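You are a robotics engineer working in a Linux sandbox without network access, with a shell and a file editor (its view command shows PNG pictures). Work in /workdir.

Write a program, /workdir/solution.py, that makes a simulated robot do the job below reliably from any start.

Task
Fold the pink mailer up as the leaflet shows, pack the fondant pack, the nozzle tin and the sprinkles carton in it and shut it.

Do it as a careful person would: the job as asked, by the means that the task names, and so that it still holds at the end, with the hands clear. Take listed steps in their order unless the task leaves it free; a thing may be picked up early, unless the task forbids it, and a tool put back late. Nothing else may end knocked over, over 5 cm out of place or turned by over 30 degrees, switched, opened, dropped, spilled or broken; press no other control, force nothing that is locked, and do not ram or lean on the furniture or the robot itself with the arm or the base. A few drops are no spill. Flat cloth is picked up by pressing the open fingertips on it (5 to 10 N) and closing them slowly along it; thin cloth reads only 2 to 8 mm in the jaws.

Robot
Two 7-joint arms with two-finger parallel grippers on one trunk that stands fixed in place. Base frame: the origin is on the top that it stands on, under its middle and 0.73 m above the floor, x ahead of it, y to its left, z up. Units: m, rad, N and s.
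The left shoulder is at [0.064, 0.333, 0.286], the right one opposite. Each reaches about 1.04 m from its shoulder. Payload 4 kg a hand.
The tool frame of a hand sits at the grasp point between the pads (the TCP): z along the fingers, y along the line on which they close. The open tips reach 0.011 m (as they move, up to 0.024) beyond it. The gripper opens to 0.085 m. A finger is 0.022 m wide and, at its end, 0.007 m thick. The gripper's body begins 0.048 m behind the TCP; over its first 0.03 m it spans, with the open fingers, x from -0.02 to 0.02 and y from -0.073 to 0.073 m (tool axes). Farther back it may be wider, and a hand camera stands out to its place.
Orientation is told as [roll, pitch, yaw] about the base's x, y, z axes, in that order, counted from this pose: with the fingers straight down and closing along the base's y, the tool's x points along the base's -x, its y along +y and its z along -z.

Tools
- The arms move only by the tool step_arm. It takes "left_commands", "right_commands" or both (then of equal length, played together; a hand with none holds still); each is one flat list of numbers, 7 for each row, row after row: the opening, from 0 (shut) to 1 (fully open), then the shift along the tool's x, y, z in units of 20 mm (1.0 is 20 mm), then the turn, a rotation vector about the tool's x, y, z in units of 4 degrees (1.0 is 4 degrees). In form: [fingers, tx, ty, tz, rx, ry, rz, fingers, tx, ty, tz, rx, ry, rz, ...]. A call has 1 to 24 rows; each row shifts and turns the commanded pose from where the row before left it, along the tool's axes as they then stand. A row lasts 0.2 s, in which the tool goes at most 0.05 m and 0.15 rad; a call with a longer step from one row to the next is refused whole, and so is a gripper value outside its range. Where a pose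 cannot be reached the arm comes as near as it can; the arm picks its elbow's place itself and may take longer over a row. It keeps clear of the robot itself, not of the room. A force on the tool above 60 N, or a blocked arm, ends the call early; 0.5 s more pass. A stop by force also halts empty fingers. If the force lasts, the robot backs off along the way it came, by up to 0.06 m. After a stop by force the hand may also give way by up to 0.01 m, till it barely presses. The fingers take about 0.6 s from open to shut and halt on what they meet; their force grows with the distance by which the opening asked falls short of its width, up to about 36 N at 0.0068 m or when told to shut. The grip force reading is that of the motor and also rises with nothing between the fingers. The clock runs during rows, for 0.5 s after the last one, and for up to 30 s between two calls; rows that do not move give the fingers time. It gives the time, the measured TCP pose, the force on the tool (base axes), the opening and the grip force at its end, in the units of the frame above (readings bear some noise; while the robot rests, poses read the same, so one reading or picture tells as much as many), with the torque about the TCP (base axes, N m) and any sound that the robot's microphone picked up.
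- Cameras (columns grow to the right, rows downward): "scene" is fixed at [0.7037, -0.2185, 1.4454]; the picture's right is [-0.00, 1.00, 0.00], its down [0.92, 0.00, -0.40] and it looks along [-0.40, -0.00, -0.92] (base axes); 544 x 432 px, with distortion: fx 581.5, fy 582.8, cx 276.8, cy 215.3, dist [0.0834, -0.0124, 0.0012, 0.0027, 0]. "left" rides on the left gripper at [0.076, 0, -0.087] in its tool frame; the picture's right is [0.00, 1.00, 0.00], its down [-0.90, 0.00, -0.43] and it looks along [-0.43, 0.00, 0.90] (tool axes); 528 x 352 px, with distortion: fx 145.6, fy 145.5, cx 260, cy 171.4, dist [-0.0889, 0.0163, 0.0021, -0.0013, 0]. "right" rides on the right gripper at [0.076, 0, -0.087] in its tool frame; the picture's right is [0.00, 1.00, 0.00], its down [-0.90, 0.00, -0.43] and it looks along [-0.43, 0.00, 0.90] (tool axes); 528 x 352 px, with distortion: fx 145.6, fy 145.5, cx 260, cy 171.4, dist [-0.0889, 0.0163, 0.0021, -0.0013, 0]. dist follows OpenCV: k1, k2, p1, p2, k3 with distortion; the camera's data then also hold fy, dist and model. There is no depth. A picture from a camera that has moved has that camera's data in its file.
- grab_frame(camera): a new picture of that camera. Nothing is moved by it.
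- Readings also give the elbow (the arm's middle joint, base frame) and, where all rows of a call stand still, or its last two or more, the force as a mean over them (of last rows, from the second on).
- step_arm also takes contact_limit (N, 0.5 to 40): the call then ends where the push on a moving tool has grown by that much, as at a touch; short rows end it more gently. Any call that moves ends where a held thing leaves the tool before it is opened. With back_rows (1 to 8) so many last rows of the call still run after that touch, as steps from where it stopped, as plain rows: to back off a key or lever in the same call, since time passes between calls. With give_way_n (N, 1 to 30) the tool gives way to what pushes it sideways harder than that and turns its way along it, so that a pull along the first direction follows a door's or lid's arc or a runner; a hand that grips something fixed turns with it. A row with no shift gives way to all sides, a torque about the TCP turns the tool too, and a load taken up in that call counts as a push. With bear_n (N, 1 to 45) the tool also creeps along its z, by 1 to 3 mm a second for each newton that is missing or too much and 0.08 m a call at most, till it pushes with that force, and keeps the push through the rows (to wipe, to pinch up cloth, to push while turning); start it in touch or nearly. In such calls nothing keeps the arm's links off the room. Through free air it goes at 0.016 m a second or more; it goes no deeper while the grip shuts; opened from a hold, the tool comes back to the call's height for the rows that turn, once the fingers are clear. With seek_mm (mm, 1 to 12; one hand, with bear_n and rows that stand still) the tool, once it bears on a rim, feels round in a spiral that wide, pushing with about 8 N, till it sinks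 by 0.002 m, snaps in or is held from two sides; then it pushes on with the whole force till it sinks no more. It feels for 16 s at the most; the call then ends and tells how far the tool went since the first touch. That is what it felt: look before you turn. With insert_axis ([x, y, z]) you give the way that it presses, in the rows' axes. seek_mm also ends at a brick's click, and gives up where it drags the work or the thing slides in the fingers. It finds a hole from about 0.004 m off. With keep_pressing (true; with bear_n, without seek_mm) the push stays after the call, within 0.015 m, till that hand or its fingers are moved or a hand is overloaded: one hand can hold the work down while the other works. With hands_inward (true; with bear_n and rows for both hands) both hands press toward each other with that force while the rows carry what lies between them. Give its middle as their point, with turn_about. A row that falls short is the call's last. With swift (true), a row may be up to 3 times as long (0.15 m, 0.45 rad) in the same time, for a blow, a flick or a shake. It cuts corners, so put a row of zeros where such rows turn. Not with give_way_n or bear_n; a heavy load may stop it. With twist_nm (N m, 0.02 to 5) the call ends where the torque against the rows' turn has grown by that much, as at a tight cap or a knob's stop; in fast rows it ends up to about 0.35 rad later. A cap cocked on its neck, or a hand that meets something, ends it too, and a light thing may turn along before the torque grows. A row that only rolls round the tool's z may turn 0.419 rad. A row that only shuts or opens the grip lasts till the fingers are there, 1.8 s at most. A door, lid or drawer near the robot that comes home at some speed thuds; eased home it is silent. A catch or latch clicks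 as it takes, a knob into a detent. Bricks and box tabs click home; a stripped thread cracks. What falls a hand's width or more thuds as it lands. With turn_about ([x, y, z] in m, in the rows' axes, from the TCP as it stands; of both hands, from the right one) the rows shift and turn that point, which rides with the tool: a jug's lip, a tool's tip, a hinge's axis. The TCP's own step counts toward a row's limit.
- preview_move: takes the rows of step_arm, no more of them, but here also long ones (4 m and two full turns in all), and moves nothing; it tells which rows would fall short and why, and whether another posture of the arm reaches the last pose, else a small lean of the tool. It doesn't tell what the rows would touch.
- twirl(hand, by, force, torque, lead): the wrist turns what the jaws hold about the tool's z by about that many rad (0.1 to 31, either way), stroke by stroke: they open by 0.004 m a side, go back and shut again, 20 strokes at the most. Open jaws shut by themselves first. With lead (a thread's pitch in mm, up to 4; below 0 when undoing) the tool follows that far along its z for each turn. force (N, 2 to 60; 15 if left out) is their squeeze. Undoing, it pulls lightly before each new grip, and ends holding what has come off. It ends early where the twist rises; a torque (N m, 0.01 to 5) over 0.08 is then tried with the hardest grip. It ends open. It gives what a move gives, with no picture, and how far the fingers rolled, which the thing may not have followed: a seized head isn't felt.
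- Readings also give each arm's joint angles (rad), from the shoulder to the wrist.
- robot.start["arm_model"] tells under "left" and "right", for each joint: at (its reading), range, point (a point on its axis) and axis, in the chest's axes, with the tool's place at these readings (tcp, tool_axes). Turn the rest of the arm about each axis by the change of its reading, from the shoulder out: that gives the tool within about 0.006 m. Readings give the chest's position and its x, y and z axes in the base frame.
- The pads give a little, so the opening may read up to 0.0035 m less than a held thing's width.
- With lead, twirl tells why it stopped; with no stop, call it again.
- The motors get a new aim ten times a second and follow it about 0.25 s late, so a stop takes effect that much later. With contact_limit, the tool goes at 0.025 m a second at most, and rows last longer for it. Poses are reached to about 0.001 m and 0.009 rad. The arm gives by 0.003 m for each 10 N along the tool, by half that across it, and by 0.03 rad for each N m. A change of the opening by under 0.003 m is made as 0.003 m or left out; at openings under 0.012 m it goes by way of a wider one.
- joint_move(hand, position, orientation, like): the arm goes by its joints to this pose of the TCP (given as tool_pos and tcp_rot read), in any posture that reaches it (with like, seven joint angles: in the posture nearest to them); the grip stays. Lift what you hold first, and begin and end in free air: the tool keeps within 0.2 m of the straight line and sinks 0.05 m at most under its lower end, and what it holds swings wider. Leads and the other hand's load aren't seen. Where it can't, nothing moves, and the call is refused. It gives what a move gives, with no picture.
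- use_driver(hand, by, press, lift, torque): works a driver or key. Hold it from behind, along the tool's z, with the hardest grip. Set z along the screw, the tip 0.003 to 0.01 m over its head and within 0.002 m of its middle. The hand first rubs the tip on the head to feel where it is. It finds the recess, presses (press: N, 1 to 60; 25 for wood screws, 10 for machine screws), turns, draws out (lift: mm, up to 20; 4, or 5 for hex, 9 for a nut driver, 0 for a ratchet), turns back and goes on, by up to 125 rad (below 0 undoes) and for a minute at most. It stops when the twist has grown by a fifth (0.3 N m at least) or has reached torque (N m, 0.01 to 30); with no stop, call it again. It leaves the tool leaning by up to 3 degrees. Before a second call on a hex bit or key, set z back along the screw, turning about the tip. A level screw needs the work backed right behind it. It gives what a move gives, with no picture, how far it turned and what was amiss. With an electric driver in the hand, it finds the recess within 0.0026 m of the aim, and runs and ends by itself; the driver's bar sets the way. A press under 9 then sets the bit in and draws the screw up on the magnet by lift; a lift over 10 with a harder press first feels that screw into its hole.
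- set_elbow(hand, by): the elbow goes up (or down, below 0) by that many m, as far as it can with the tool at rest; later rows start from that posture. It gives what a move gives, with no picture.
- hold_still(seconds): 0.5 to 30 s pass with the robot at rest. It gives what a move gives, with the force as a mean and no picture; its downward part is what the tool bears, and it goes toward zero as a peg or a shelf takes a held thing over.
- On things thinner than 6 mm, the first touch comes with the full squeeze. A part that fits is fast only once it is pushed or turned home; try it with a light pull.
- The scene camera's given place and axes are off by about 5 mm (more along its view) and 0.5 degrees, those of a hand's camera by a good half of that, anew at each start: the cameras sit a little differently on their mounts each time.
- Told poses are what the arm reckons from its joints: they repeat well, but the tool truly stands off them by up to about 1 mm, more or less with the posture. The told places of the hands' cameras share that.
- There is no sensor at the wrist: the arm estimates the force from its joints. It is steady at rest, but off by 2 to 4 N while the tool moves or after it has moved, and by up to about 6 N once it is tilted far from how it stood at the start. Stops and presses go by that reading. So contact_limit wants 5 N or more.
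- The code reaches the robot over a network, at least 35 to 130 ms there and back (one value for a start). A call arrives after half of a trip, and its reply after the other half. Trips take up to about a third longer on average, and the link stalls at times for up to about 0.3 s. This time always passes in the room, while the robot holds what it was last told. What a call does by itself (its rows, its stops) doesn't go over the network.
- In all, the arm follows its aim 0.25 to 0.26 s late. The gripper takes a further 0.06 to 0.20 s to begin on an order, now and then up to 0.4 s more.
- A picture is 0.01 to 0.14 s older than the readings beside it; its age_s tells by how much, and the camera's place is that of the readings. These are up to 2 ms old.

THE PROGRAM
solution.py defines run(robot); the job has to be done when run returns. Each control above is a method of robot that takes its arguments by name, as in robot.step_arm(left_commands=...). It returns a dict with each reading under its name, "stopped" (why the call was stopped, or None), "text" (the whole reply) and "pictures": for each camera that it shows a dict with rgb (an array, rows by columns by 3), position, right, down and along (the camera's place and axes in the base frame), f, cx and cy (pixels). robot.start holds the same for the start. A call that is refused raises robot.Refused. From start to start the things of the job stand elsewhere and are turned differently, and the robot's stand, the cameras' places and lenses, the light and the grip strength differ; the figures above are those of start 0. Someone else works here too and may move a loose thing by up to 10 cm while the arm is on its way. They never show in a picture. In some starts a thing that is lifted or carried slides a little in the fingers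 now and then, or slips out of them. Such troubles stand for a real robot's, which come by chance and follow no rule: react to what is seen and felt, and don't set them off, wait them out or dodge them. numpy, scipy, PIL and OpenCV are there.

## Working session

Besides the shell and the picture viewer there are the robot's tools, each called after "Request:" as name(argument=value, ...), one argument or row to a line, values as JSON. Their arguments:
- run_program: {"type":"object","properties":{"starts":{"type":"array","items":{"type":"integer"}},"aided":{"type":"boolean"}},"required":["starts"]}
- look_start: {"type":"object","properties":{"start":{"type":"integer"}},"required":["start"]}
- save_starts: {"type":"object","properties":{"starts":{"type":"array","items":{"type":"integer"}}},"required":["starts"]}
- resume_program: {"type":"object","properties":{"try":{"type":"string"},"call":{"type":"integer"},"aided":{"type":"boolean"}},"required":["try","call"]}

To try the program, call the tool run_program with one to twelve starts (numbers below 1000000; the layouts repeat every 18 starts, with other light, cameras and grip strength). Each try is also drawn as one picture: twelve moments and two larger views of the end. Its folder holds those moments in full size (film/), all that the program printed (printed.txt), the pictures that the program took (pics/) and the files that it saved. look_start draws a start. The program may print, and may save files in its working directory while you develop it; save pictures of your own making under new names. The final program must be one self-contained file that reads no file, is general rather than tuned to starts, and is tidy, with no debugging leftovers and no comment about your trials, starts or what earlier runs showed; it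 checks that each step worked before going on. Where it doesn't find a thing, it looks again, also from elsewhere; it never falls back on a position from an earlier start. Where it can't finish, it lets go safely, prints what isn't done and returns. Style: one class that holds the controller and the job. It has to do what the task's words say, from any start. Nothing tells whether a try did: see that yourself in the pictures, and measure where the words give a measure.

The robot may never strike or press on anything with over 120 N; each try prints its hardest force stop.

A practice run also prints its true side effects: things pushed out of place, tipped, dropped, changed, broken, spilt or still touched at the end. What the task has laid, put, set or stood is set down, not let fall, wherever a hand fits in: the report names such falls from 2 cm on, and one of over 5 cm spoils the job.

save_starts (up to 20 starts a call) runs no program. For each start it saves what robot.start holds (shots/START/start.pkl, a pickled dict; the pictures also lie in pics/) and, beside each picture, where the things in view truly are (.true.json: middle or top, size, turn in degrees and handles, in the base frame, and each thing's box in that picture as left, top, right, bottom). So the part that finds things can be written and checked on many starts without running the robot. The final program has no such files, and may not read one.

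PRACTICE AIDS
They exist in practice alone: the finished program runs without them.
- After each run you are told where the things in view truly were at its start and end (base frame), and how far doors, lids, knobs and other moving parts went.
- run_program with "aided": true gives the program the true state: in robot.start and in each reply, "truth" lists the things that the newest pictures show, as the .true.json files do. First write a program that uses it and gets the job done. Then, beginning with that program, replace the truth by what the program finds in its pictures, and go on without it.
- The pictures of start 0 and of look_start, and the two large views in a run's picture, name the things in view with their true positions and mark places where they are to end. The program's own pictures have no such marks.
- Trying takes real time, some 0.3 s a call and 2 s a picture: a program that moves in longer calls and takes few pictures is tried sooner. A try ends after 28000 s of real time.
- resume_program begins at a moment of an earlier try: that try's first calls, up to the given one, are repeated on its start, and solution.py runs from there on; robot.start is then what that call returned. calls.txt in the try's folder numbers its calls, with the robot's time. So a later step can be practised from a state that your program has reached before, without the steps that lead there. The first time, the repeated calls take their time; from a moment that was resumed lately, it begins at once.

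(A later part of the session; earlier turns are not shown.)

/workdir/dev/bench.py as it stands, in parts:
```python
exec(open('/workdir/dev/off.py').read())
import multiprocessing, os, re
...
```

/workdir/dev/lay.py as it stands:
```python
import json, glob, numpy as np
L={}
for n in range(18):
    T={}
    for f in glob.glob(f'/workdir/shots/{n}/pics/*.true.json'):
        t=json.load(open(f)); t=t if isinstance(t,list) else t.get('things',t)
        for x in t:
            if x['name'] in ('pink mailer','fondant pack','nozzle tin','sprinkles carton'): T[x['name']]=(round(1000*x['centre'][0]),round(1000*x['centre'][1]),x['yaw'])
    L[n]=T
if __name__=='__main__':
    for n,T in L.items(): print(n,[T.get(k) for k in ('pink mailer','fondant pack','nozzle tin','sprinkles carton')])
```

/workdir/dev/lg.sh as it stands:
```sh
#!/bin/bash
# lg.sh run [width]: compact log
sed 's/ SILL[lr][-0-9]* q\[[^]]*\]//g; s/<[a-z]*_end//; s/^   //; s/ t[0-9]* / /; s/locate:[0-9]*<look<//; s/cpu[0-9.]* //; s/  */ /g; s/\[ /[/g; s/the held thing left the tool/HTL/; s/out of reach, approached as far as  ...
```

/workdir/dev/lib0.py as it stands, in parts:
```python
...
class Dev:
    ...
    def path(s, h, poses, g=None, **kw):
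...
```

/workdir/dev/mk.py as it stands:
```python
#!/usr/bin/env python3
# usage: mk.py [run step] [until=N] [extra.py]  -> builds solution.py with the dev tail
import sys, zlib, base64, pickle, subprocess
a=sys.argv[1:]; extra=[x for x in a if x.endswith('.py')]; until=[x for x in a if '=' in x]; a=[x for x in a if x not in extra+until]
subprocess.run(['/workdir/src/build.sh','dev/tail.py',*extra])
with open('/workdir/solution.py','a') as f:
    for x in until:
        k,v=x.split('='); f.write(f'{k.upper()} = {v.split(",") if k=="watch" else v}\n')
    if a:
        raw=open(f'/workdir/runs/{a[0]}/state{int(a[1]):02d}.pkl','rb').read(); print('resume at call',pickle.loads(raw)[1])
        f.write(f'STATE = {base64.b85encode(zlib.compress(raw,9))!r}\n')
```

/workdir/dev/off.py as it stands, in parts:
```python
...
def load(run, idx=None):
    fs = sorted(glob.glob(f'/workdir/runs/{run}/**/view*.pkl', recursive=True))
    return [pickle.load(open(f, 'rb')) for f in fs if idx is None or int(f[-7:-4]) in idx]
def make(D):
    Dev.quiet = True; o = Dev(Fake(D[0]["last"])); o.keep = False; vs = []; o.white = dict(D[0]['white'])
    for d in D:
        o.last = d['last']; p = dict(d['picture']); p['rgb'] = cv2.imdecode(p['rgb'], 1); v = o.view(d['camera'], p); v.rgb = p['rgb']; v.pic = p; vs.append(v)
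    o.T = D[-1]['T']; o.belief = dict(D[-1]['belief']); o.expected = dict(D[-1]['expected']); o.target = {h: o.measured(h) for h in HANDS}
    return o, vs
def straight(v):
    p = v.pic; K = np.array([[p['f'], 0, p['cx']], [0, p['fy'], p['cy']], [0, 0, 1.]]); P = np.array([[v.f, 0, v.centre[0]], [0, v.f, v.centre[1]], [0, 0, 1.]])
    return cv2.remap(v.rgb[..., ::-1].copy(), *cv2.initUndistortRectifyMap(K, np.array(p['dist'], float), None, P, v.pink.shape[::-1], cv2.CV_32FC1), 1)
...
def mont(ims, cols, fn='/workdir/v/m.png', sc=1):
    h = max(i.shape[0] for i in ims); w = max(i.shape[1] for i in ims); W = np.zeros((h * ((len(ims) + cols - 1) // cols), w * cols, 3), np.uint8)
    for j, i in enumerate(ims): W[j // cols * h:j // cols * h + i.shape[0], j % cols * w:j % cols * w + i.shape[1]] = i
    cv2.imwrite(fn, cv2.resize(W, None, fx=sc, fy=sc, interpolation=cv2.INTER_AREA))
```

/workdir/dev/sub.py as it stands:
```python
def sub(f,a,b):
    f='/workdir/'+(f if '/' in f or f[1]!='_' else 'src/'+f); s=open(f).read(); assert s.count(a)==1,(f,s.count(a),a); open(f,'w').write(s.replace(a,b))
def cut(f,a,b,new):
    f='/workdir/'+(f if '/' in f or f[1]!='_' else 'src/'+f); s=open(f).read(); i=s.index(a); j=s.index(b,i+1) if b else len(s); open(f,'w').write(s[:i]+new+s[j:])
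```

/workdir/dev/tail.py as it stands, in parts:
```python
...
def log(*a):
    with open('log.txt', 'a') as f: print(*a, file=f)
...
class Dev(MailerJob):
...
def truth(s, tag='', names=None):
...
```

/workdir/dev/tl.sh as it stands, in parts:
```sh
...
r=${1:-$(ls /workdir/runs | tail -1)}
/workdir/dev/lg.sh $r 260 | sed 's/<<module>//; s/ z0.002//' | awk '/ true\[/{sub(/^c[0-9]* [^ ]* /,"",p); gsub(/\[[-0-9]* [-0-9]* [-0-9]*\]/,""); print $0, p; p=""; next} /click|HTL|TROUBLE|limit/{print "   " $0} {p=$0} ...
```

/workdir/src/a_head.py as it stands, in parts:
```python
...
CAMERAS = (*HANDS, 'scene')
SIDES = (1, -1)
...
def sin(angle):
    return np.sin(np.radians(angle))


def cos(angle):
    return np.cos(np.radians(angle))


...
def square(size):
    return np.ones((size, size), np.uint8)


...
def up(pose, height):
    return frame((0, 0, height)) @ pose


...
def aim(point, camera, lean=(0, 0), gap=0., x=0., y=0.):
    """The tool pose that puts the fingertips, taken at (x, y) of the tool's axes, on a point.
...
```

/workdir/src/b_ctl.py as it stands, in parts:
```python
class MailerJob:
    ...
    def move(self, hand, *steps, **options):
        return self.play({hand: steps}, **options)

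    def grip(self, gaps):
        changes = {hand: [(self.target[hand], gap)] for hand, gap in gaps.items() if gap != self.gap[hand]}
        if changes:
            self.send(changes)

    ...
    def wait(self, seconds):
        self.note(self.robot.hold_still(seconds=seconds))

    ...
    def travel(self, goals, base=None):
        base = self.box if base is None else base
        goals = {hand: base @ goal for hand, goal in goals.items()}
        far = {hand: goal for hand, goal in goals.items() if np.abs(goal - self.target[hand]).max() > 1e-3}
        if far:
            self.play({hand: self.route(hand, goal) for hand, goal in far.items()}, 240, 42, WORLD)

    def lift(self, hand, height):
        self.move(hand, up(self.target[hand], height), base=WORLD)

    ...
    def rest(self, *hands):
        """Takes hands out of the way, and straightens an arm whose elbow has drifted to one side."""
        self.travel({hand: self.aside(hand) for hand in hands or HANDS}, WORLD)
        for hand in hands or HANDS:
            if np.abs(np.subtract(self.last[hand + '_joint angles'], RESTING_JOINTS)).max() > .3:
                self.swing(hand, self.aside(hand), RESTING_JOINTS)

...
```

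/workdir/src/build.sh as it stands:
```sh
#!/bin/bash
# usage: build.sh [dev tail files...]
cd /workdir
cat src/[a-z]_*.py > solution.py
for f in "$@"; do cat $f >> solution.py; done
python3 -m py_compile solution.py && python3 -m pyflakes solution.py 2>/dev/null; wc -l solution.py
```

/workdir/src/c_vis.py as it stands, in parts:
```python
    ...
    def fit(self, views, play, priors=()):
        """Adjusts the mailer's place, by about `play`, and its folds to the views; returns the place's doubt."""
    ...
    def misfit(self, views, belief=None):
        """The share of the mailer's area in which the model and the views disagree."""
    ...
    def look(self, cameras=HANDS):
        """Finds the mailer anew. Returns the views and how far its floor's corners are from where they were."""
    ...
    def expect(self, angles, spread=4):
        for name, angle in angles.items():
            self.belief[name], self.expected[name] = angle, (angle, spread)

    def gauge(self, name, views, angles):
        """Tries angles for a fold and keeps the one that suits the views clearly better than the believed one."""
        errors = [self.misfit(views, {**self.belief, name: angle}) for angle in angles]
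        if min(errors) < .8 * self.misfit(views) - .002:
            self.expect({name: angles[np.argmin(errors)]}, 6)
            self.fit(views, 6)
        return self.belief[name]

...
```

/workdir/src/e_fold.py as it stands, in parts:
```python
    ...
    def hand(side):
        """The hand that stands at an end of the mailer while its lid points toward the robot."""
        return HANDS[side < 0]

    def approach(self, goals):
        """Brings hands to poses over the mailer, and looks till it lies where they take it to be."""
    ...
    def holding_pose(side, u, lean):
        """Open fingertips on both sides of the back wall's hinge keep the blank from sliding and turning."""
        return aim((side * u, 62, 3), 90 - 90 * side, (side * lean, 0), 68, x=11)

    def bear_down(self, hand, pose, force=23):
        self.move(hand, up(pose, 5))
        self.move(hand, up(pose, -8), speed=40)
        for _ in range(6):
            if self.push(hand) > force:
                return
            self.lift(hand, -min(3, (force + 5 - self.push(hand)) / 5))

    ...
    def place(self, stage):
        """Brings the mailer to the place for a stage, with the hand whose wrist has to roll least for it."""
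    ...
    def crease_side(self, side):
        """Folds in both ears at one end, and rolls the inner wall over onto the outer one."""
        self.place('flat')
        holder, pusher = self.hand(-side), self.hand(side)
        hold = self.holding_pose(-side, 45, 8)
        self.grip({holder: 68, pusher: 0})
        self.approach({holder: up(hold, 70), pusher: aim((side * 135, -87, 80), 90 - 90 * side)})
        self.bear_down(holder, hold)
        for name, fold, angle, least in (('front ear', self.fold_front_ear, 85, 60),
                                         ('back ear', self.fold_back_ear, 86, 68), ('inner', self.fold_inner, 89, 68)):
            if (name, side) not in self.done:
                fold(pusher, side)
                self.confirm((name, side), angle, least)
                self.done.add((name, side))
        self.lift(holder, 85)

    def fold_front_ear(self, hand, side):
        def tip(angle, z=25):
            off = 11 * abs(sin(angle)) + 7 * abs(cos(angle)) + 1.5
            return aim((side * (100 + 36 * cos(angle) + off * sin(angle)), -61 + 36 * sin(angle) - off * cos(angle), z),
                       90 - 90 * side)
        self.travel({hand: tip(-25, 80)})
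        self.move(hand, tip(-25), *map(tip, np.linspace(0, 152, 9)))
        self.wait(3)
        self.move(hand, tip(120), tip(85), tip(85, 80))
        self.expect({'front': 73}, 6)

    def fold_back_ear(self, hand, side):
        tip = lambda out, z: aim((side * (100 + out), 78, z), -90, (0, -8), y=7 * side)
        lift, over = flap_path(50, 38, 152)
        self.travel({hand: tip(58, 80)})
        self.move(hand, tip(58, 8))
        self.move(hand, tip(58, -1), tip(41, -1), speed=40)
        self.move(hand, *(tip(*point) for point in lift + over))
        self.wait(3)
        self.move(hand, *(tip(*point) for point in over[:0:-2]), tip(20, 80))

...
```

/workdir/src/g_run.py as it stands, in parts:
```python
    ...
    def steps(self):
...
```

```bash
cd /workdir; cat > /tmp/ed.py <<'E'
import sys; sys.path.insert(0,'/workdir/dev')
from sub import *
cut('e_fold.py','    def fold_front_ear','    def fold_back_ear','''    def fold_front_ear(self, hand, side):
        """Pushes low and far out on the ear. A push higher up would tip the wall over and dig the ear in."""
        def tip(angle, z=17):
            off = 7 * abs(sin(angle)) + 11 * abs(cos(angle)) + 1.5
            return aim((side * (100 + 41 * cos(angle) + off * sin(angle)), -61 + 41 * sin(angle) - off * cos(angle), z),
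                       -90, (0, -5))

        self.travel({hand: tip(-25, 80)})
        self.move(hand, tip(-25))
        if not self.move(hand, *map(tip, np.linspace(0, 152, 9)), contact_limit=13):
            raise RuntimeError('the front ear is stuck')
        self.wait(3)
        self.move(hand, tip(120), tip(80), tip(80, 80))
        self.expect({'front': 76}, 6)

''')
sub('e_fold.py',"pusher: aim((side * 135, -87, 80), 90 - 90 * side)})","pusher: aim((side * 132, -90, 80), -90, (0, -5))})")
E
python3 /tmp/ed.py; cat > /tmp/x.py <<'E'
def probe(s):
    N=('frea+','frea-','front','ou+','ou-')
    for side in SIDES:
        s.place('flat')
        holder, pusher = s.hand(-side), s.hand(side)
        hold = s.holding_pose(-side, 45, 8)
        s.grip({holder: 68, pusher: 0})
        s.approach({holder: up(hold, 70), pusher: aim((side * 132, -90, 80), -90, (0, -5))})
        s.bear_down(holder, hold)
        def tip(angle, z=17):
            off = 7 * abs(sin(angle)) + 11 * abs(cos(angle)) + 1.5
            return aim((side * (100 + 41 * cos(angle) + off * sin(angle)), -61 + 41 * sin(angle) - off * cos(angle), z), -90, (0, -5))
        s.travel({pusher: tip(-25, 80)}); s.move(pusher, tip(-25))
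        if side>0:
            for a in np.linspace(0, 152, 9):
                ok=s.move(pusher, tip(a), contact_limit=13)
                if a<60 or a>150: truth(s,f'a{a:.0f} {ok}',N)
            s.wait(1); s.move(pusher, tip(120), tip(80), tip(80, 80))
        else: s.fold_front_ear(pusher, side)
        s.expect({('front ear',side):85,'front':76},6); s.look(CAMERAS); s.lift(holder, 85); s.rest(); truth(s,'done',N)
def run(robot):
    s = Dev(robot); s.steps()
    try: probe(s)
    except RuntimeError as e: print('TROUBLE', e)
E
python3 dev/mk.py 062_start23 3 sill=True /tmp/x.py
```

```text
1580 solution.py
resume at call 105
```

Request:
resume_program(
  try="062_start23",
  call=105,
  aided=true,
)

```text
start 23: the program ran to its end; ended at 259 s after 80 calls; force stops 0; side effects: none; picture: runs/064_start23/film.png
truly, at the start (base frame, m): pink mailer middle [0.169, 0.113, 0.002], turned -80.0 degrees; fondant pack middle [0.0, 0.55, 0.012], turned -140.0 degrees; pink mailer inside top [0.173, 0.113, 0.003], turned -80.0 degrees; nozzle tin middle [0.107, -0.192, 0.011], turned 125.0 degrees; sprinkles carton middle [0.282, -0.186, 0.013], turned 33.0 degrees; pink mailer right lid wing middle [0.357, 0.031, 0.002], turned to 0.0 degrees (shut 90.0, open 0.0); pink mailer right back ear middle [0.274, 0.005, 0.002], turned to 0.0 degrees (shut 90.0, open 0.0); pink mailer lid middle [0.336, 0.143, 0.002], turned to -0.0 degrees (shut 90.0, open 0.0); pink mailer tuck flap middle [0.415, 0.157, 0.002], turned to -0.0 degrees (shut 90.0, open 0.0); leaflet middle [0.482, 0.548, 0.133], turned -92.0 degrees; pink mailer back wall middle [0.253, 0.128, 0.002], turned to -0.0 degrees (shut 90.0, open 0.0); pink mailer right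 outer wall middle [0.192, -0.018, 0.002], turned to -0.0 degrees (shut 90.0, open 0.0); pink mailer right wall top middle [0.198, -0.05, 0.002], turned to 0.0 degrees (shut 90.0, open 0.0); pink mailer right inner wall middle [0.204, -0.081, 0.002], turned to 0.0 degrees (shut 90.0, open 0.0); pink mailer left lid wing middle [0.316, 0.254, 0.002], turned to 0.0 degrees (shut 90.0, open 0.0); pink mailer left back ear middle [0.23, 0.25, 0.002], turned to 0.0 degrees (shut 90.0, open 0.0)
truly, at the end (base frame, m): pink mailer middle [0.302, 0.002, 0.002], turned 90.0 degrees; fondant pack middle [0.0, 0.55, 0.012], turned -140.0 degrees; pink mailer inside top [0.298, 0.002, 0.003], turned 90.0 degrees; nozzle tin middle [0.291, 0.354, 0.011], turned -60.0 degrees; sprinkles carton middle [0.291, -0.329, 0.013], turned 0.0 degrees; pink mailer right inner wall middle [0.302, 0.199, 0.002], turned to 0.1 degrees (shut 90.0, open 0.0); pink mailer left inner wall middle [0.302, -0.194, 0.003], turned to -0.0 degrees (shut 90.0, open 0.0); pink mailer right wall top middle [0.302, 0.167, 0.002], turned to 0.2 degrees (shut 90.0, open 0.0); pink mailer left wall top middle [0.302, -0.163, 0.002], turned to -0.0 degrees (shut 90.0, open 0.0); pink mailer right front ear middle [0.341, 0.105, 0.034], turned to 84.2 degrees (shut 90.0, open 0.0); pink mailer left front ear middle [0.341, -0.099, 0.034], turned to 86.0 degrees (shut 90.0, open 0.0); pink mailer right outer wall middle [0.302, 0.135, 0.002], turned to 0.1 degrees (shut 90.0, open 0.0); leaflet middle [0.482, 0.548, 0.133], turned -92.0 degrees; pink mailer left outer wall middle [0.302, -0.13, 0.002], turned to 0.7 degrees (shut 90.0, open 0.0); pink mailer right back ear middle [0.218, 0.127, 0.002], turned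 to 0.5 degrees (shut 90.0, open 0.0); pink mailer left back ear middle [0.218, -0.123, 0.002], turned to 0.8 degrees (shut 90.0, open 0.0)
truly, parts that move: pink mailer right lid wing turns from 90 (shut) to 0 (open) degrees: 0 at the start, 0 to 0.3 on the way, 0.3 at the end; pink mailer right back ear turns from 90 (shut) to 0 (open) degrees: 0 at the start, 0 to 0.6 on the way, 0.5 at the end; pink mailer lid turns from 90 (shut) to 0 (open) degrees: -0 at the start, -0.2 to 0.1 on the way, 0 at the end; pink mailer tuck flap turns from 90 (shut) to 0 (open) degrees: -0 at the start, -0 to -0 on the way, 0 at the end; pink mailer back wall turns from 90 (shut) to 0 (open) degrees: -0 at the start, -0.1 to 0.1 on the way, -0 at the end; pink mailer right outer wall turns from 90 (shut) to 0 (open) degrees: -0 at the start, -0 to 0.5 on the way, 0.1 at the end; pink mailer right wall top turns from 90 (shut) to 0 (open) degrees: 0 at the start, 0 to 0.4 on the way, 0.2 at the end; pink mailer right inner wall turns from 90 (shut) to 0 (open) degrees: 0 at the start, 0 to 0.1 on the way, 0.1 at the end
```

```bash
cd /workdir; cut -c1-230 runs/064_start23/log.txt | grep -v 'grip:\|travel\|swing\|place\|bear_down' | sed 's/<<module>//; s/  */ /g'; grep -o 'SILL[lr][-0-9]*' runs/064_start23/log.txt | sort | uniq -c
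```

```text
 LOOK locate:1517<look<approach lr d0.3 m0.002 cpu0.1 t169 v36 at[316.9 3.6 -79.2] err[-1.1 -0.4 -0.1] front=80/84
 LOOK locate:1517<look<approach lr d0.2 m0.003 cpu0.2 t193 v38 at[300.5 1.3 89.8] err[-1.5 -0.7 -0.2]
 c126 t201 probe:1569 |L [130 -91 16] g0 F[1 0 1] SILLl-7 q[ 15 39 -19 112 16 36 -44] |R [-33 61 4] g71 F[-3 3 25] 
 c127 t202 probe:1572 |L [140 -73 16] g0 F[-1 -2 0] SILLl12 q[ 15 38 -19 116 16 33 -45] |R [-33 61 4] g71 F[-3 3 25] 
a0 True true[302. 2. 90.] z0.002 front=80.2[ 0 -62 30] frea+=3.0[125 -60 29] ou+=0.1[133 0 2] frea-=-0.6[-124 -62 29] ou-=0.7[-132 0 2]
 c131 t204 probe:1572 |L [144 -61 17] g0 F[-1 -3 0] |R [-33 61 4] g71 F[-3 3 25] 
a19 True true[302. 2. 90.] z0.002 front=84.8[ 0 -59 30] frea+=15.0[124 -53 30] ou+=0.1[133 0 2] frea-=-0.5[-124 -59 29] ou-=0.7[-132 0 2]
 c135 t205 probe:1572 |L [141 -47 17] g0 F[ 1 -3 0] |R [-33 61 4] g71 F[-3 3 25] 
a38 True true[302. 2. 90.] z0.002 front=86.7[ 0 -58 30] frea+=35.5[121 -44 30] ou+=0.1[133 0 2] ou-=0.7[-132 0 2]
 c139 t207 probe:1572 |L [134 -34 17] g0 F[ 1 -2 -1] |R [-33 61 4] g71 F[-3 3 25] 
a57 True true[302. 2. 90.] z0.002 front=87.9[ 0 -58 30] frea+=58.6[113 -36 30] ou+=0.1[133 0 2] ou-=0.7[-132 0 2]
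 c143 t209 probe:1572 |L [120 -24 17] g0 F[2 0 1] |R [-33 61 4] g71 F[-3 3 25] 
 c144 t210 probe:1572 |L [106 -19 17] g0 F[ 2 -1 2] |R [-33 60 4] g70 F[-2 3 24] 
 c145 t211 probe:1572 |L [ 94 -18 17] g0 F[ 2 -1 1] |R [-33 60 4] g70 F[-2 3 24] 
 c146 t212 probe:1572 |L [ 81 -21 16] g0 F[2 1 1] |R [-33 60 4] g70 F[-2 3 25] 
 c147 t214 probe:1572 |L [ 70 -29 16] g0 F[2 1 1] |R [-33 60 4] g70 F[-2 3 24] 
a152 True true[302. 2. 90.] z0.002 front=76.9[ 0 -63 30] frea+=152.3[ 78 -52 31] ou+=0.1[133 0 2] ou-=0.7[-132 0 2]
 c151 t216 wait:268<probe< |R [-33 60 4] g70 F[-2 3 24] 
 c152 t217 probe:1574 |L [117 -22 80] g0 F[ 0 0 -1] |R [-33 60 4] g70 F[-2 3 25] 
 LOOK locate:1517<look<probe lrs d0.2 m0.007 cpu0.2 t217 v41 at[300.5 0.6 89.5] err[-1.5 -1.4 -0.5] front=76/77 frea+=84/85
 c156 t219 lift:316<probe< |R [-33 60 66] g68 F[0 0 0] ['row 3 (right hand): the held thing left the tool']
 c157 t220 lift:316<probe< |R [-34 62 81] g68 F[0 0 0] 
done true[302. 2. 90.] z0.002 front=76.4[ 0 -63 29] frea+=84.3[103 -39 34] ou+=0.1[133 0 2] frea-=-0.5[-124 -63 28] ou-=0.7[-132 0 2]
 LOOK locate:1517<look<approach lr d0.3 m0.008 cpu0.2 t230 v43 at[301.5 1.1 89.8] err[-0.5 -0.9 -0.2]
 c171 t238 probe:1569 |L [34 62 4] g71 F[ 2 1 25] |R [-132 -92 17] g0 F[0 0 1] SILLr-6 q[ 23 38 -8 112 5 35 -34] 
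 c173 t241 fold_front_ear:1152<probe< |L [34 62 4] g71 F[ 2 1 25] |R [-132 -91 16] g0 F[1 1 2] SILLr-6 q[ 23 38 -8 112 4 34 -33] 
 c174 t247 fold_front_ear:1153<probe< |L [34 62 4] g71 F[ 2 1 25] |R [-70 -29 17] g0 F[-1 0 1] 
 c175 t250 wait:268<fold_front_ear |L [34 62 4] g71 F[ 2 1 25] |R [-71 -29 16] g0 F[0 1 1] 
 c176 t252 fold_front_ear:1156<probe< |L [34 62 4] g71 F[ 2 1 25] |R [-117 -23 80] g0 F[0 0 0] 
 LOOK locate:1517<look<probe lrs d0.1 m0.017 cpu0.1 t252 v46 at[302.4 1.1 89.8] err[ 0.4 -0.9 -0.2] front=77/79 frea-=86/85
 c180 t254 lift:316<probe< |L [34 63 65] g67 F[-1 -1 0] ['row 3 (left hand): the held thing left the tool']
 c181 t255 lift:316<probe< |L [35 63 79] g67 F[-1 -1 -1] 
done true[302. 2. 90.] z0.002 frea+=84.2[103 -39 34] ou+=0.1[133 0 2] frea-=86.0[-101 -39 34] ou-=0.7[-132 0 2]
      4 SILLl-3
      1 SILLl-5
      1 SILLl-7
      1 SILLl12
      5 SILLr-3
      4 SILLr-6
```

```bash
cd /workdir; cat dev/off.py | head -60; dev/lg.sh 062_start7 200 | grep 'LOOK\|FIT' | tail -n 12 | cut -c1-90; ls runs/062_start7/view*.pkl | tail -n 1
```

```text
import sys, json, pickle, glob, time, numpy as np, cv2
exec(''.join(open(f).read() for f in sorted(glob.glob('/workdir/src/[a-z]_*.py'))) + open('/workdir/dev/tail.py').read())
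class Fake:
    class Refused(Exception): pass
    def __init__(s, start): s.start = start
def load(run, idx=None):
    fs = sorted(glob.glob(f'/workdir/runs/{run}/**/view*.pkl', recursive=True))
    return [pickle.load(open(f, 'rb')) for f in fs if idx is None or int(f[-7:-4]) in idx]
def make(D):
    Dev.quiet = True; o = Dev(Fake(D[0]["last"])); o.keep = False; vs = []; o.white = dict(D[0]['white'])
    for d in D:
        o.last = d['last']; p = dict(d['picture']); p['rgb'] = cv2.imdecode(p['rgb'], 1); v = o.view(d['camera'], p); v.rgb = p['rgb']; v.pic = p; vs.append(v)
    o.T = D[-1]['T']; o.belief = dict(D[-1]['belief']); o.expected = dict(D[-1]['expected']); o.target = {h: o.measured(h) for h in HANDS}
    return o, vs
def straight(v):
    p = v.pic; K = np.array([[p['f'], 0, p['cx']], [0, p['fy'], p['cy']], [0, 0, 1.]]); P = np.array([[v.f, 0, v.centre[0]], [0, v.f, v.centre[1]], [0, 0, 1.]])
    return cv2.remap(v.rgb[..., ::-1].copy(), *cv2.initUndistortRectifyMap(K, np.array(p['dist'], float), None, P, v.pink.shape[::-1], cv2.CV_32FC1), 1)
def overlay(o, v, zoom=1, raw=False):
    im = straight(v)
    if not raw:
        im[v.pink > 0] = (200, 170, 255); im[v.blind] = im[v.blind] // 2 + np.uint8((40, 0, 0))
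        for n, c in zip(ITEMS, ((200, 0, 150), (200, 200, 0), (0, 220, 255))): im[v.colours[n] > .5] = c
    im = cv2.resize(im, None, fx=zoom, fy=zoom, interpolation=cv2.INTER_LINEAR)
    m = cv2.resize(o.silhouette(v), None, fx=zoom, fy=zoom, interpolation=0); im[(m - cv2.erode(m, np.ones((3, 3)))) > 0] = (0, 150, 0)
    if not raw:
        for p in o.match(v, 1)[2]: im[int((p[1] + .5) * zoom), int((p[0] + .5) * zoom)] = (255, 0, 0)
    return im
def mont(ims, cols, fn='/workdir/v/m.png', sc=1):
    h = max(i.shape[0] for i in ims); w = max(i.shape[1] for i in ims); W = np.zeros((h * ((len(ims) + cols - 1) // cols), w * cols, 3), np.uint8)
    for j, i in enumerate(ims): W[j // cols * h:j // cols * h + i.shape[0], j % cols * w:j % cols * w + i.shape[1]] = i
    cv2.imwrite(fn, cv2.resize(W, None, fx=sc, fy=sc, interpolation=cv2.INTER_AREA))
 LOOK approach lr d0.4 m0.031 v123 at[245.6 -0.7 90. ] err[1.6 0.3 -0.5]
 FIT sprinkles carton (array([291.3, -353.7]), -31, np.float64(0.14)) (array([291., -353.,
 FIT sprinkles carton (array([290.7, -353.7]), 151, np.float64(0.92)) (array([291., -353.,
 LOOK pack lrs d1.5 m0.000 v131 at[245.6 -1. 90.5] err[1.6 0. -0. ]
 LOOK pack lrs d1.5 m0.000 v131 at[245.6 -1. 90.5] err[1.6 0. 0.5]OLD
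 LOOK approach lr d0.4 m0.033 v134 at[245.9 -1. 90. ] err[1.9 -0. -0.5]
 FIT sprinkles carton (array([292.4, -353.5]), -28, np.float64(0.63)) (array([291., -353.,
 LOOK pack lrs d1.5 m0.000 v141 at[245.8 -1. 90.5] err[1.8 -0. 0. ]
 LOOK pack lrs d1.5 m0.000 v141 at[245.8 -1. 90.5] err[1.8 -0. 0.5]OLD
 LOOK approach lr d0.4 m0.033 v144 at[245.4 -0.7 90. ] err[1.4 0.3 -0.5]
 FIT sprinkles carton (array([292. , -353.4]), -31, np.float64(0.56)) (array([291., -353.,
 FIT sprinkles carton (array([292. , -353.1]), 147, np.float64(1.13)) (array([291., -353.,
runs/062_start7/view150.pkl
```

```bash
cd /workdir/dev; python3 - <<'E'
from off import *
o,vs=make(load('062_start7',[127,128,138]))
print([v.camera for v in vs], o.white)
ims=[]
for v in vs: ims.append(straight(v)[100:340,170:410])
for v in vs: ims.append(cv2.cvtColor(np.uint8(v.colours['sprinkles carton']*255),cv2.COLOR_GRAY2BGR)[100:340,170:410])
mont(ims,3,sc=1.3)
E
```

```text
['right', 'right', 'right'] {'left': array([ 0. , -0.1], dtype=float32), 'right': array([-0., -0.], dtype=float32), 'scene': array([-0., -0.], dtype=float32)}
```

View /workdir/v/m.png

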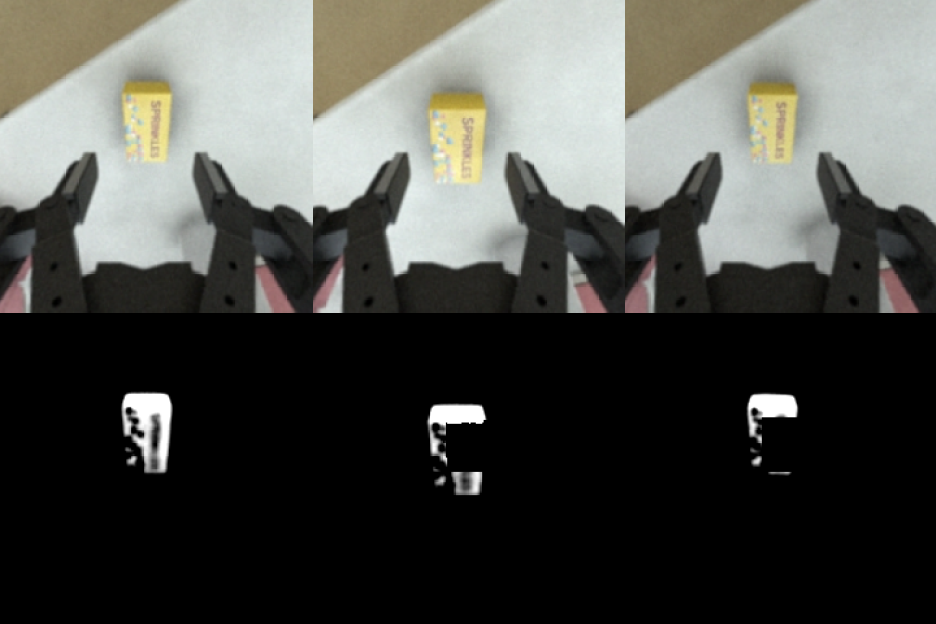

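```bash
cd /workdir/dev; cat > /tmp/fl.py <<'E'
from off import *
import os
for d in sorted(glob.glob('/workdir/runs/062_*')+glob.glob('/workdir/runs/055_*')):
    D=load(os.path.basename(d), list(range(1,16))); out=[]; sp=[]
    for dd in D:
        rgb=cv2.GaussianBlur(np.float32(cv2.imdecode(dd['picture']['rgb'],1)),(0,0),.7); light=rgb.max(2)
        ch=np.log((rgb[...,::2]+8)/(rgb[...,1:2]+8))-dd['white'][dd['camera']]; red,blue=ch[...,0],ch[...,1]
        grey=(light>85)&(np.abs(ch).max(2)<.07)
        if grey.sum()<3000: continue
        fl=cv2.morphologyEx(np.uint8((blue<-.1)&(blue>-.45)&(light>60)),cv2.MORPH_OPEN,square(31))>0
        if fl.sum()>3000: out.append((np.percentile(light[fl],97)/np.median(light[grey]), np.median(blue[fl]), np.percentile(blue[fl],2), np.median(red[fl])))
    out=np.array(out); print(os.path.basename(d), len(out), out.min(0).round(2).tolist() if len(out) else '', out.max(0).round(2).tolist() if len(out) else '')
D=load('062_start7',[128])[0]; rgb=np.float32(cv2.imdecode(D['picture']['rgb'],1)); print(rgb[175:200:5,272], np.median(rgb.max(2)[100:200,300:400]))
E
PYTHONPATH=. python3 /tmp/fl.py
```

```text
Traceback (most recent call last):
  File "/tmp/fl.py", line 1, in <module>
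    from off import *
  File "/workdir/dev/off.py", line 1, in <module>
    import sys, json, pickle, glob, time, numpy as np, cv2
ModuleNotFoundError: No module named 'cv2'
```

```bash
cd /workdir/dev; python3 - < /tmp/fl.py
```

```text
055_start10 15 [0.8899999856948853, -0.27000001072883606, -0.3799999952316284, 0.07999999821186066] [1.2400000095367432, -0.18000000715255737, -0.20000000298023224, 0.11999999731779099]
055_start13 15 [0.9200000166893005, -0.20999999344348907, -0.36000001430511475, 0.07999999821186066] [1.4299999475479126, -0.17000000178813934, -0.23999999463558197, 0.09000000357627869]
055_start14 15 [0.8399999737739563, -0.25999999046325684, -0.3700000047683716, 0.10000000149011612] [1.100000023841858, -0.23000000417232513, -0.27000001072883606, 0.11999999731779099]
055_start2 15 [0.8299999833106995, -0.25, -0.3499999940395355, 0.09000000357627869] [1.100000023841858, -0.23000000417232513, -0.27000001072883606, 0.11999999731779099]
055_start6 13 [0.800000011920929, -0.2800000011920929, -0.4000000059604645, 0.09000000357627869] [1.2000000476837158, -0.2199999988079071, -0.23999999463558197, 0.12999999523162842]
055_start9 14 [1.0099999904632568, -0.3199999928474426, -0.4000000059604645, 0.07000000029802322] [1.4299999475479126, -0.1899999976158142, -0.23999999463558197, 0.10000000149011612]
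062_start14 15 [0.8399999737739563, -0.25, -0.3700000047683716, 0.10000000149011612] [1.100000023841858, -0.23000000417232513, -0.27000001072883606, 0.11999999731779099]
062_start18 15 [0.7300000190734863, -0.23999999463558197, -0.3199999928474426, 0.09000000357627869] [1.190000057220459, -0.20000000298023224, -0.2199999988079071, 0.10999999940395355]
062_start19 15 [0.8799999952316284, -0.2800000011920929, -0.3799999952316284, 0.09000000357627869] [1.3300000429153442, -0.20999999344348907, -0.23999999463558197, 0.15000000596046448]
062_start21 15 [0.8799999952316284, -0.25999999046325684, -0.3499999940395355, 0.09000000357627869] [1.3700000047683716, -0.2199999988079071, -0.25, 0.10999999940395355]
062_start23 15 [0.7699999809265137, -0.30000001192092896, -0.3799999952316284, 0.07999999821186066] [1.2300000190734863, -0.20999999344348907, -0.23999999463558197, 0.12999999523162842]
062_start24 13 [0.9700000286102295, -0.23000000417232513, -0.3799999952316284, 0.07999999821186066] [1.309999942779541, -0.18000000715255737, -0.23000000417232513, 0.11999999731779099]
062_start27 14 [1.059999942779541, -0.2800000011920929, -0.4000000059604645, 0.07000000029802322] [1.3799999952316284, -0.18000000715255737, -0.20999999344348907, 0.10999999940395355]
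062_start7 15 [0.8100000023841858, -0.25, -0.36000001430511475, 0.10000000149011612] [1.0800000429153442, -0.20999999344348907, -0.27000001072883606, 0.12999999523162842]
[[230. 217. 145.]
 [227. 212. 136.]
 [226. 210. 131.]
 [234. 219. 142.]
 [235. 221. 143.]] 228.0
```

```bash
cd /workdir; dev/lg.sh 062_start18 210 | awk '/STEP 5.*AGAIN/{c++} c==1' | grep -v 'travel\|swing' | head -40
```

```text
STEP 5 locking the first end c330 AGAIN
 GAUGE back 43
 GAUGE ou+ 46
 LOOK locate:1513<review lrs d1.0 m0.000 v87 at[221.4 -82.1 84.6] err[-0.6 -1.1 0.3] front=66/70 back=44/43 frea+=67/85 baea+=76/89 ou+=48/46 ri+=11/10 frea-=84/85 baea-=85/89 in-=88/88
 GAUGE back 43
 GAUGE ou+ 46
 LOOK locate:1513<review lrs d1.0 m0.000 v87 at[221.4 -82.1 84.6] err[-0.6 -1.1 0.6]OLD
c335 grip:260<take_front |L [414 -104 172] g44 F[1 0 0] 
 LOOK approach lr d0.6 m0.004 v89 at[220.1 -81.4 84.6] err[-1.9 -0.4 0.3] front=66/67 back=44/44 frea-=84/89 baea-=85/88 in-=88/89
c339 take_front:1098<place |L [0 -56 33] g44 F[1 0 0] 
c340 grip:260<pinch |L [0 -56 32] g0 F[0 0 1] 
TROUBLE RuntimeError('the fingers missed the card')
c341 grip:260<withdraw |L [0 -55 32] g30 F[0 0 1] 
c342 withdraw:339 |L [1 -56 77] g30 F[0 -1 -1] 
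```

```bash
cd /workdir; cat > /tmp/ed.py <<'E'
import sys; sys.path.insert(0,'/workdir/dev')
from sub import *
sub('e_fold.py',"""                       -90, (0, -5))

        self.travel({hand: tip(-25, 80)})""","""                       -90, (0, -np.interp(angle, (-25, 19), (0, 5))))

        self.travel({hand: tip(-25, 80)})""")
sub('e_fold.py',"pusher: aim((side * 132, -90, 80), -90, (0, -5))})","pusher: aim((side * 132, -90, 80), -90)})")
cut('e_fold.py',"        for name, fold, angle, least in (('front ear'","    def fold_front_ear","""        for name, fold, angle in creases:
            fold(pusher, side)
            self.expect({(name, side): angle}, 7)
            self.look(CAMERAS)
            self.done.add((name, side))
        self.lift(holder, 85)

""")
sub('e_fold.py','''        self.place('flat')
        holder, pusher = self.hand(-side), self.hand(side)
''','''        self.place('flat')
        holder, pusher = self.hand(-side), self.hand(side)
''')
E
sed -n '/def crease_side/,/def fold_front_ear/p' src/e_fold.py; sed -n 1,200p dev/kin.py | head -90
```

```text
    def crease_side(self, side):
        """Folds in both ears at one end, and rolls the inner wall over onto the outer one."""
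        self.place('flat')
        holder, pusher = self.hand(-side), self.hand(side)
        hold = self.holding_pose(-side, 45, 8)
        self.grip({holder: 68, pusher: 0})
        self.approach({holder: up(hold, 70), pusher: aim((side * 132, -90, 80), -90, (0, -5))})
        self.bear_down(holder, hold)
        for name, fold, angle, least in (('front ear', self.fold_front_ear, 85, 60),
                                         ('back ear', self.fold_back_ear, 86, 68), ('inner', self.fold_inner, 89, 68)):
            if (name, side) not in self.done:
                fold(pusher, side)
                self.confirm((name, side), angle, least)
                self.done.add((name, side))
        self.lift(holder, 85)

    def fold_front_ear(self, hand, side):
"""Kinematic dry run: no physics, no pictures."""
import os, sys, glob, time, inspect, pickle, numpy as np
exec(''.join(open(f).read() for f in sorted(glob.glob('/workdir/src/[a-z]_*.py'))))
from lay import L
from ik import Arm
ARM={h:Arm(h) for h in HANDS}
np.set_printoptions(precision=0, suppress=True, linewidth=220)
L[0]['sprinkles carton']=(6,182,-155); L[17].setdefault('nozzle tin',(250,150,30))
def elbow(h,P):
    S=SHOULDER[h]; W=(P@WRIST)[:3]; d=np.linalg.norm(W-S); a=(420**2-314**2+d*d)/(2*d); n=unit(W-S); r=np.sqrt(max(0,420**2-a*a)); e=unit(Z-n*n[2])
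    return S+a*n+r*e, W, d
def q67(h,P):
    E,W,d=elbow(h,P); f=unit(W-E); z=P[:3,2]; q6=np.degrees(np.arccos(np.clip(f@z,-1,1)))
    ax=unit(np.cross(f,z)); ref=np.cross(ax,z)*-1
    return q6, -np.degrees(np.arctan2(np.cross(ref,P[:3,0])@z, ref@P[:3,0]))
class Fake:
    class Refused(Exception): pass
    def __init__(s,B):
        s.B=B; s.P={h:MailerJob.aside(h) for h in HANDS}; s.g=dict.fromkeys(HANDS,85.); s.t=0; s.calls=0; s.q={h:s.home(h) for h in HANDS}; s.trace=None; s.warn={}; s.job=None; s.start=s.reply(); s.log=[]
    def home(s,h):
        q=np.array([0,.2,0,2,0,1,-1.6]); return ARM[h].ik(q,s.P[h],200)[0]
    def joint_move(s,hand,position,orientation,like):
        s.P[hand]=frame(1000*np.array(position),Rotation.from_euler('xyz',orientation).as_matrix()@FINGERS_DOWN); q=ARM[hand].ik(np.array(like),s.P[hand],200)[0]; s.t+=1+abs(q-s.q[hand]).max()*2; s.q[hand]=q; return s.reply()
    def reply(s,text=''):
        r=dict(stopped=None,text=text,time=s.t)
        for h in HANDS:
            g=s.g[h]
            if g<1: g=s.width(h)
            r.update({h+'_tool_pos':s.P[h][:3,3]/1000,h+'_tcp_rot':Rotation.from_matrix(s.P[h][:3,:3]@FINGERS_DOWN).as_euler('xyz'),h+'_opening':g/1000,h+'_ft_force':[0,0,36],h+'_elbow':ARM[h].fk(s.q[h])[2][3]/1000,h+'_joint angles':list(s.q[h])})
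        return r
    def width(s,h):
        for f in inspect.stack(0):
            if f.function=='pick_up': return f.frame.f_locals['grasp'].width
        return s.job.held[1].width if s.job and s.job.held else 3
    def where(s):
        st=[f for f in inspect.stack(0) if f.filename=='<string>' and f.function not in ('send','play','move','travel','lift','grip','attempt','step','run','<lambda>','rest','approach')]
        return '<'.join(f.function for f in st[:2])
    def w(s,kind,h,val,worst):
        k=(s.where(),kind,h); s.warn[k]=worst(s.warn.get(k,val),val)
    def walk(s,kw):
        P=dict(s.P); rows={h:np.reshape(kw[h+'_commands'],(-1,7)) for h in HANDS if h+'_commands' in kw}
        for i in range(len(next(iter(rows.values())))):
            for h,r in rows.items(): P[h]=P[h]@frame(r[i,1:4]*20,Rotation.from_rotvec(np.radians(r[i,4:]*4)).as_matrix())
            yield dict(P),{h:r[i] for h,r in rows.items()}
    def preview_move(s,**kw):
        q=dict(s.q)
        for P,rows in s.walk(kw):
            for h in rows:
                q[h],e=ARM[h].ik(q[h],P[h]); J=ARM[h].fk(q[h])[2]; O=ARM[HANDS[h=='left']].fk(q[HANDS[h=='left']])[2]
                A=np.array([(*p,45) for i in (1,3,5) for p in np.linspace(J[i],J[i+2] if i<5 else J[6],8)]); B=np.array([(*p,50) for i in (1,3) for p in np.linspace(O[i],O[i+2],8)])
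                if e>2 or clearance(A,B)<3 or clearance(A,TRUNK[24:])<3: return dict(text='would fall short')
        return dict(text='every row is in reach')
    def step_arm(s,**kw):
        s.calls+=1; s.t+=.7
        for P,rows in s.walk(kw):
            s.t+=.2; s.P=P
            for h,r in rows.items():
                assert np.linalg.norm(r[1:4])*20<=50 and np.radians(np.linalg.norm(r[4:])*4)<=.15 and 0<=r[0]<=1, r
                s.g[h]=r[0]*85; old=s.q[h]; s.q[h],e=ARM[h].ik(old,P[h]); J=ARM[h].fk(s.q[h])[2]; E,W=J[3],J[5]; d=np.linalg.norm(W-SHOULDER[h]); q=np.degrees(s.q[h]); b=hand_balls(P[h],s.g[h]); o=HANDS[h=='left']
                if d<247: s.w('near',h,d,min)
                if d>700: s.w('far',h,d,max)
                if e>1: s.w('SHORT',h,e,max)
                for i,lim in ((2,95),(4,165),(5,113),(6,168)):
                    if abs(q[i])>lim: s.w(f'q{i+1}',h,abs(q[i]),max)
                if abs(s.q[h]-old).max()>.6: s.w('jerk',h,np.degrees(abs(s.q[h]-old).max()),max)
                z=(b[6:,2]-b[6:,3]).min()
                if z<0: s.w('table',h,z,min)
                c=clearance(b,hand_balls(P[o],s.g[o]))
                if c<4: s.w('hands',h,c,min)
                c=clearance(b,TRUNK)
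                if c<3: s.w('trunk',h,c,min)
                arm=np.array([(*p,50) for p in np.linspace(E,W,8)]+[(*p,50) for p in np.linspace(W,W+200*P[h][:3,2],8)])
                Eo,Wo=ARM[o].fk(s.q[o])[2][[3,5]]; c=clearance(arm,np.array([(*p,50) for p in np.linspace(Eo,Wo,8)]+[(*p,50) for p in np.linspace(Wo,Wo+100*P[o][:3,2],4)]))
                if c<3: s.w('arms',h,c,min)
                if s.B:
                    A=np.vstack([arm,b,[(*p,50) for p in np.linspace(SHOULDER[h],E,8)]]); c=(np.hypot(np.maximum(467-A[:,0],0),np.maximum(np.abs(A[:,2]-382)-28,0))-A[:,3]).min()
                    if c<20: s.w('sill',h,c,min)
                j=s.job
                if j.things:
                    near=[(clearance(b,j.block(t.pose,t.size)),n) for n,t in j.things.items() if n not in j.packed and not any(f.frame.f_locals.get('name')==n for f in inspect.stack(0) if f.function in ('park','pack'))] if P[h][2,3]<130 else []
                    if near and min(near)[0]<3: s.w('item',h,min(near)[0],min)
            if s.trace and os.environ.get('ALL') and any(s.trace==f.function for f in inspect.stack(0)): print('     ',s.where(),*[(h[0],np.degrees(s.q[h]),P[h][:3,3],ARM[h].fk(s.q[h])[2][5],ARM[h].fk(s.q[h])[2][3]) for h in rows])
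        if s.trace and s.trace in s.where(): print('  ',s.where(),*[(h[0],np.degrees(s.q[h]),ARM[h].fk(s.q[h])[2][3]) for h in rows])
        return s.reply('click click')
    def hold_still(s,seconds): s.t+=seconds; return s.reply()
    def set_elbow(s,hand,by):
        a=ARM[hand]; q=s.q[hand]; z0=a.fk(q)[2][3,2]; s.t+=2
        for i in range(100):
            t,R,P,A=a.fk(q); n=np.linalg.svd(np.vstack([np.cross(A,(t-P)/1000).T,A.T]))[2][-1]; g=np.cross(A[:3],P[3]-P[:3])[:,2]@n[:3]; new,e=a.ik(np.clip(q+.03*n*np.sign(g),a.lo,a.hi),s.P[hand])
            if e>1 or a.fk(new)[2][3,2]<=P[3,2]+.01 or P[3,2]>z0+1000*by: break
```

```bash
cd /workdir/dev; python3 - <<'E'
from off import *
for run,v in (('062_start23',41),('062_start23',44),('062_start24',46),('062_start18',53),('062_start27',44),('062_start21',48),('064_start23',41)):
    o,vs=make(load(run,[v-2,v-1,v])); name=('front ear',1); o.expect({name:85},7); o.fit(vs,6)
    print(run,v,[x.camera[0] for x in vs],f'{o.misfit(vs):.4f}',[f'{o.misfit(vs,{**o.belief,name:a}):.4f}' for a in (0,8,24,48)],round(o.gauge(name,vs,range(0,60,8))))
E
```

```text
062_start23 41 ['l', 'r', 's'] 0.0063 ['0.0100', '0.0088', '0.0067', '0.0061'] 85
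062_start23 44 ['l', 'r', 's'] 0.0162 ['0.0056', '0.0056', '0.0046', '0.0091'] 25
062_start24 46 ['l', 'r', 's'] 0.0161 ['0.0057', '0.0051', '0.0081', '0.0131'] 9
062_start18 53 ['l', 'r', 's'] 0.0134 ['0.0045', '0.0045', '0.0041', '0.0090'] 22
062_start27 44 ['l', 'r', 's'] 0.0045 ['0.0145', '0.0148', '0.0140', '0.0090'] 85
062_start21 48 ['l', 'r', 's'] 0.0068 ['0.0179', '0.0181', '0.0149', '0.0094'] 85
064_start23 41 ['l', 'r', 's'] 0.0068 ['0.0068', '0.0069', '0.0070', '0.0070'] 85
```

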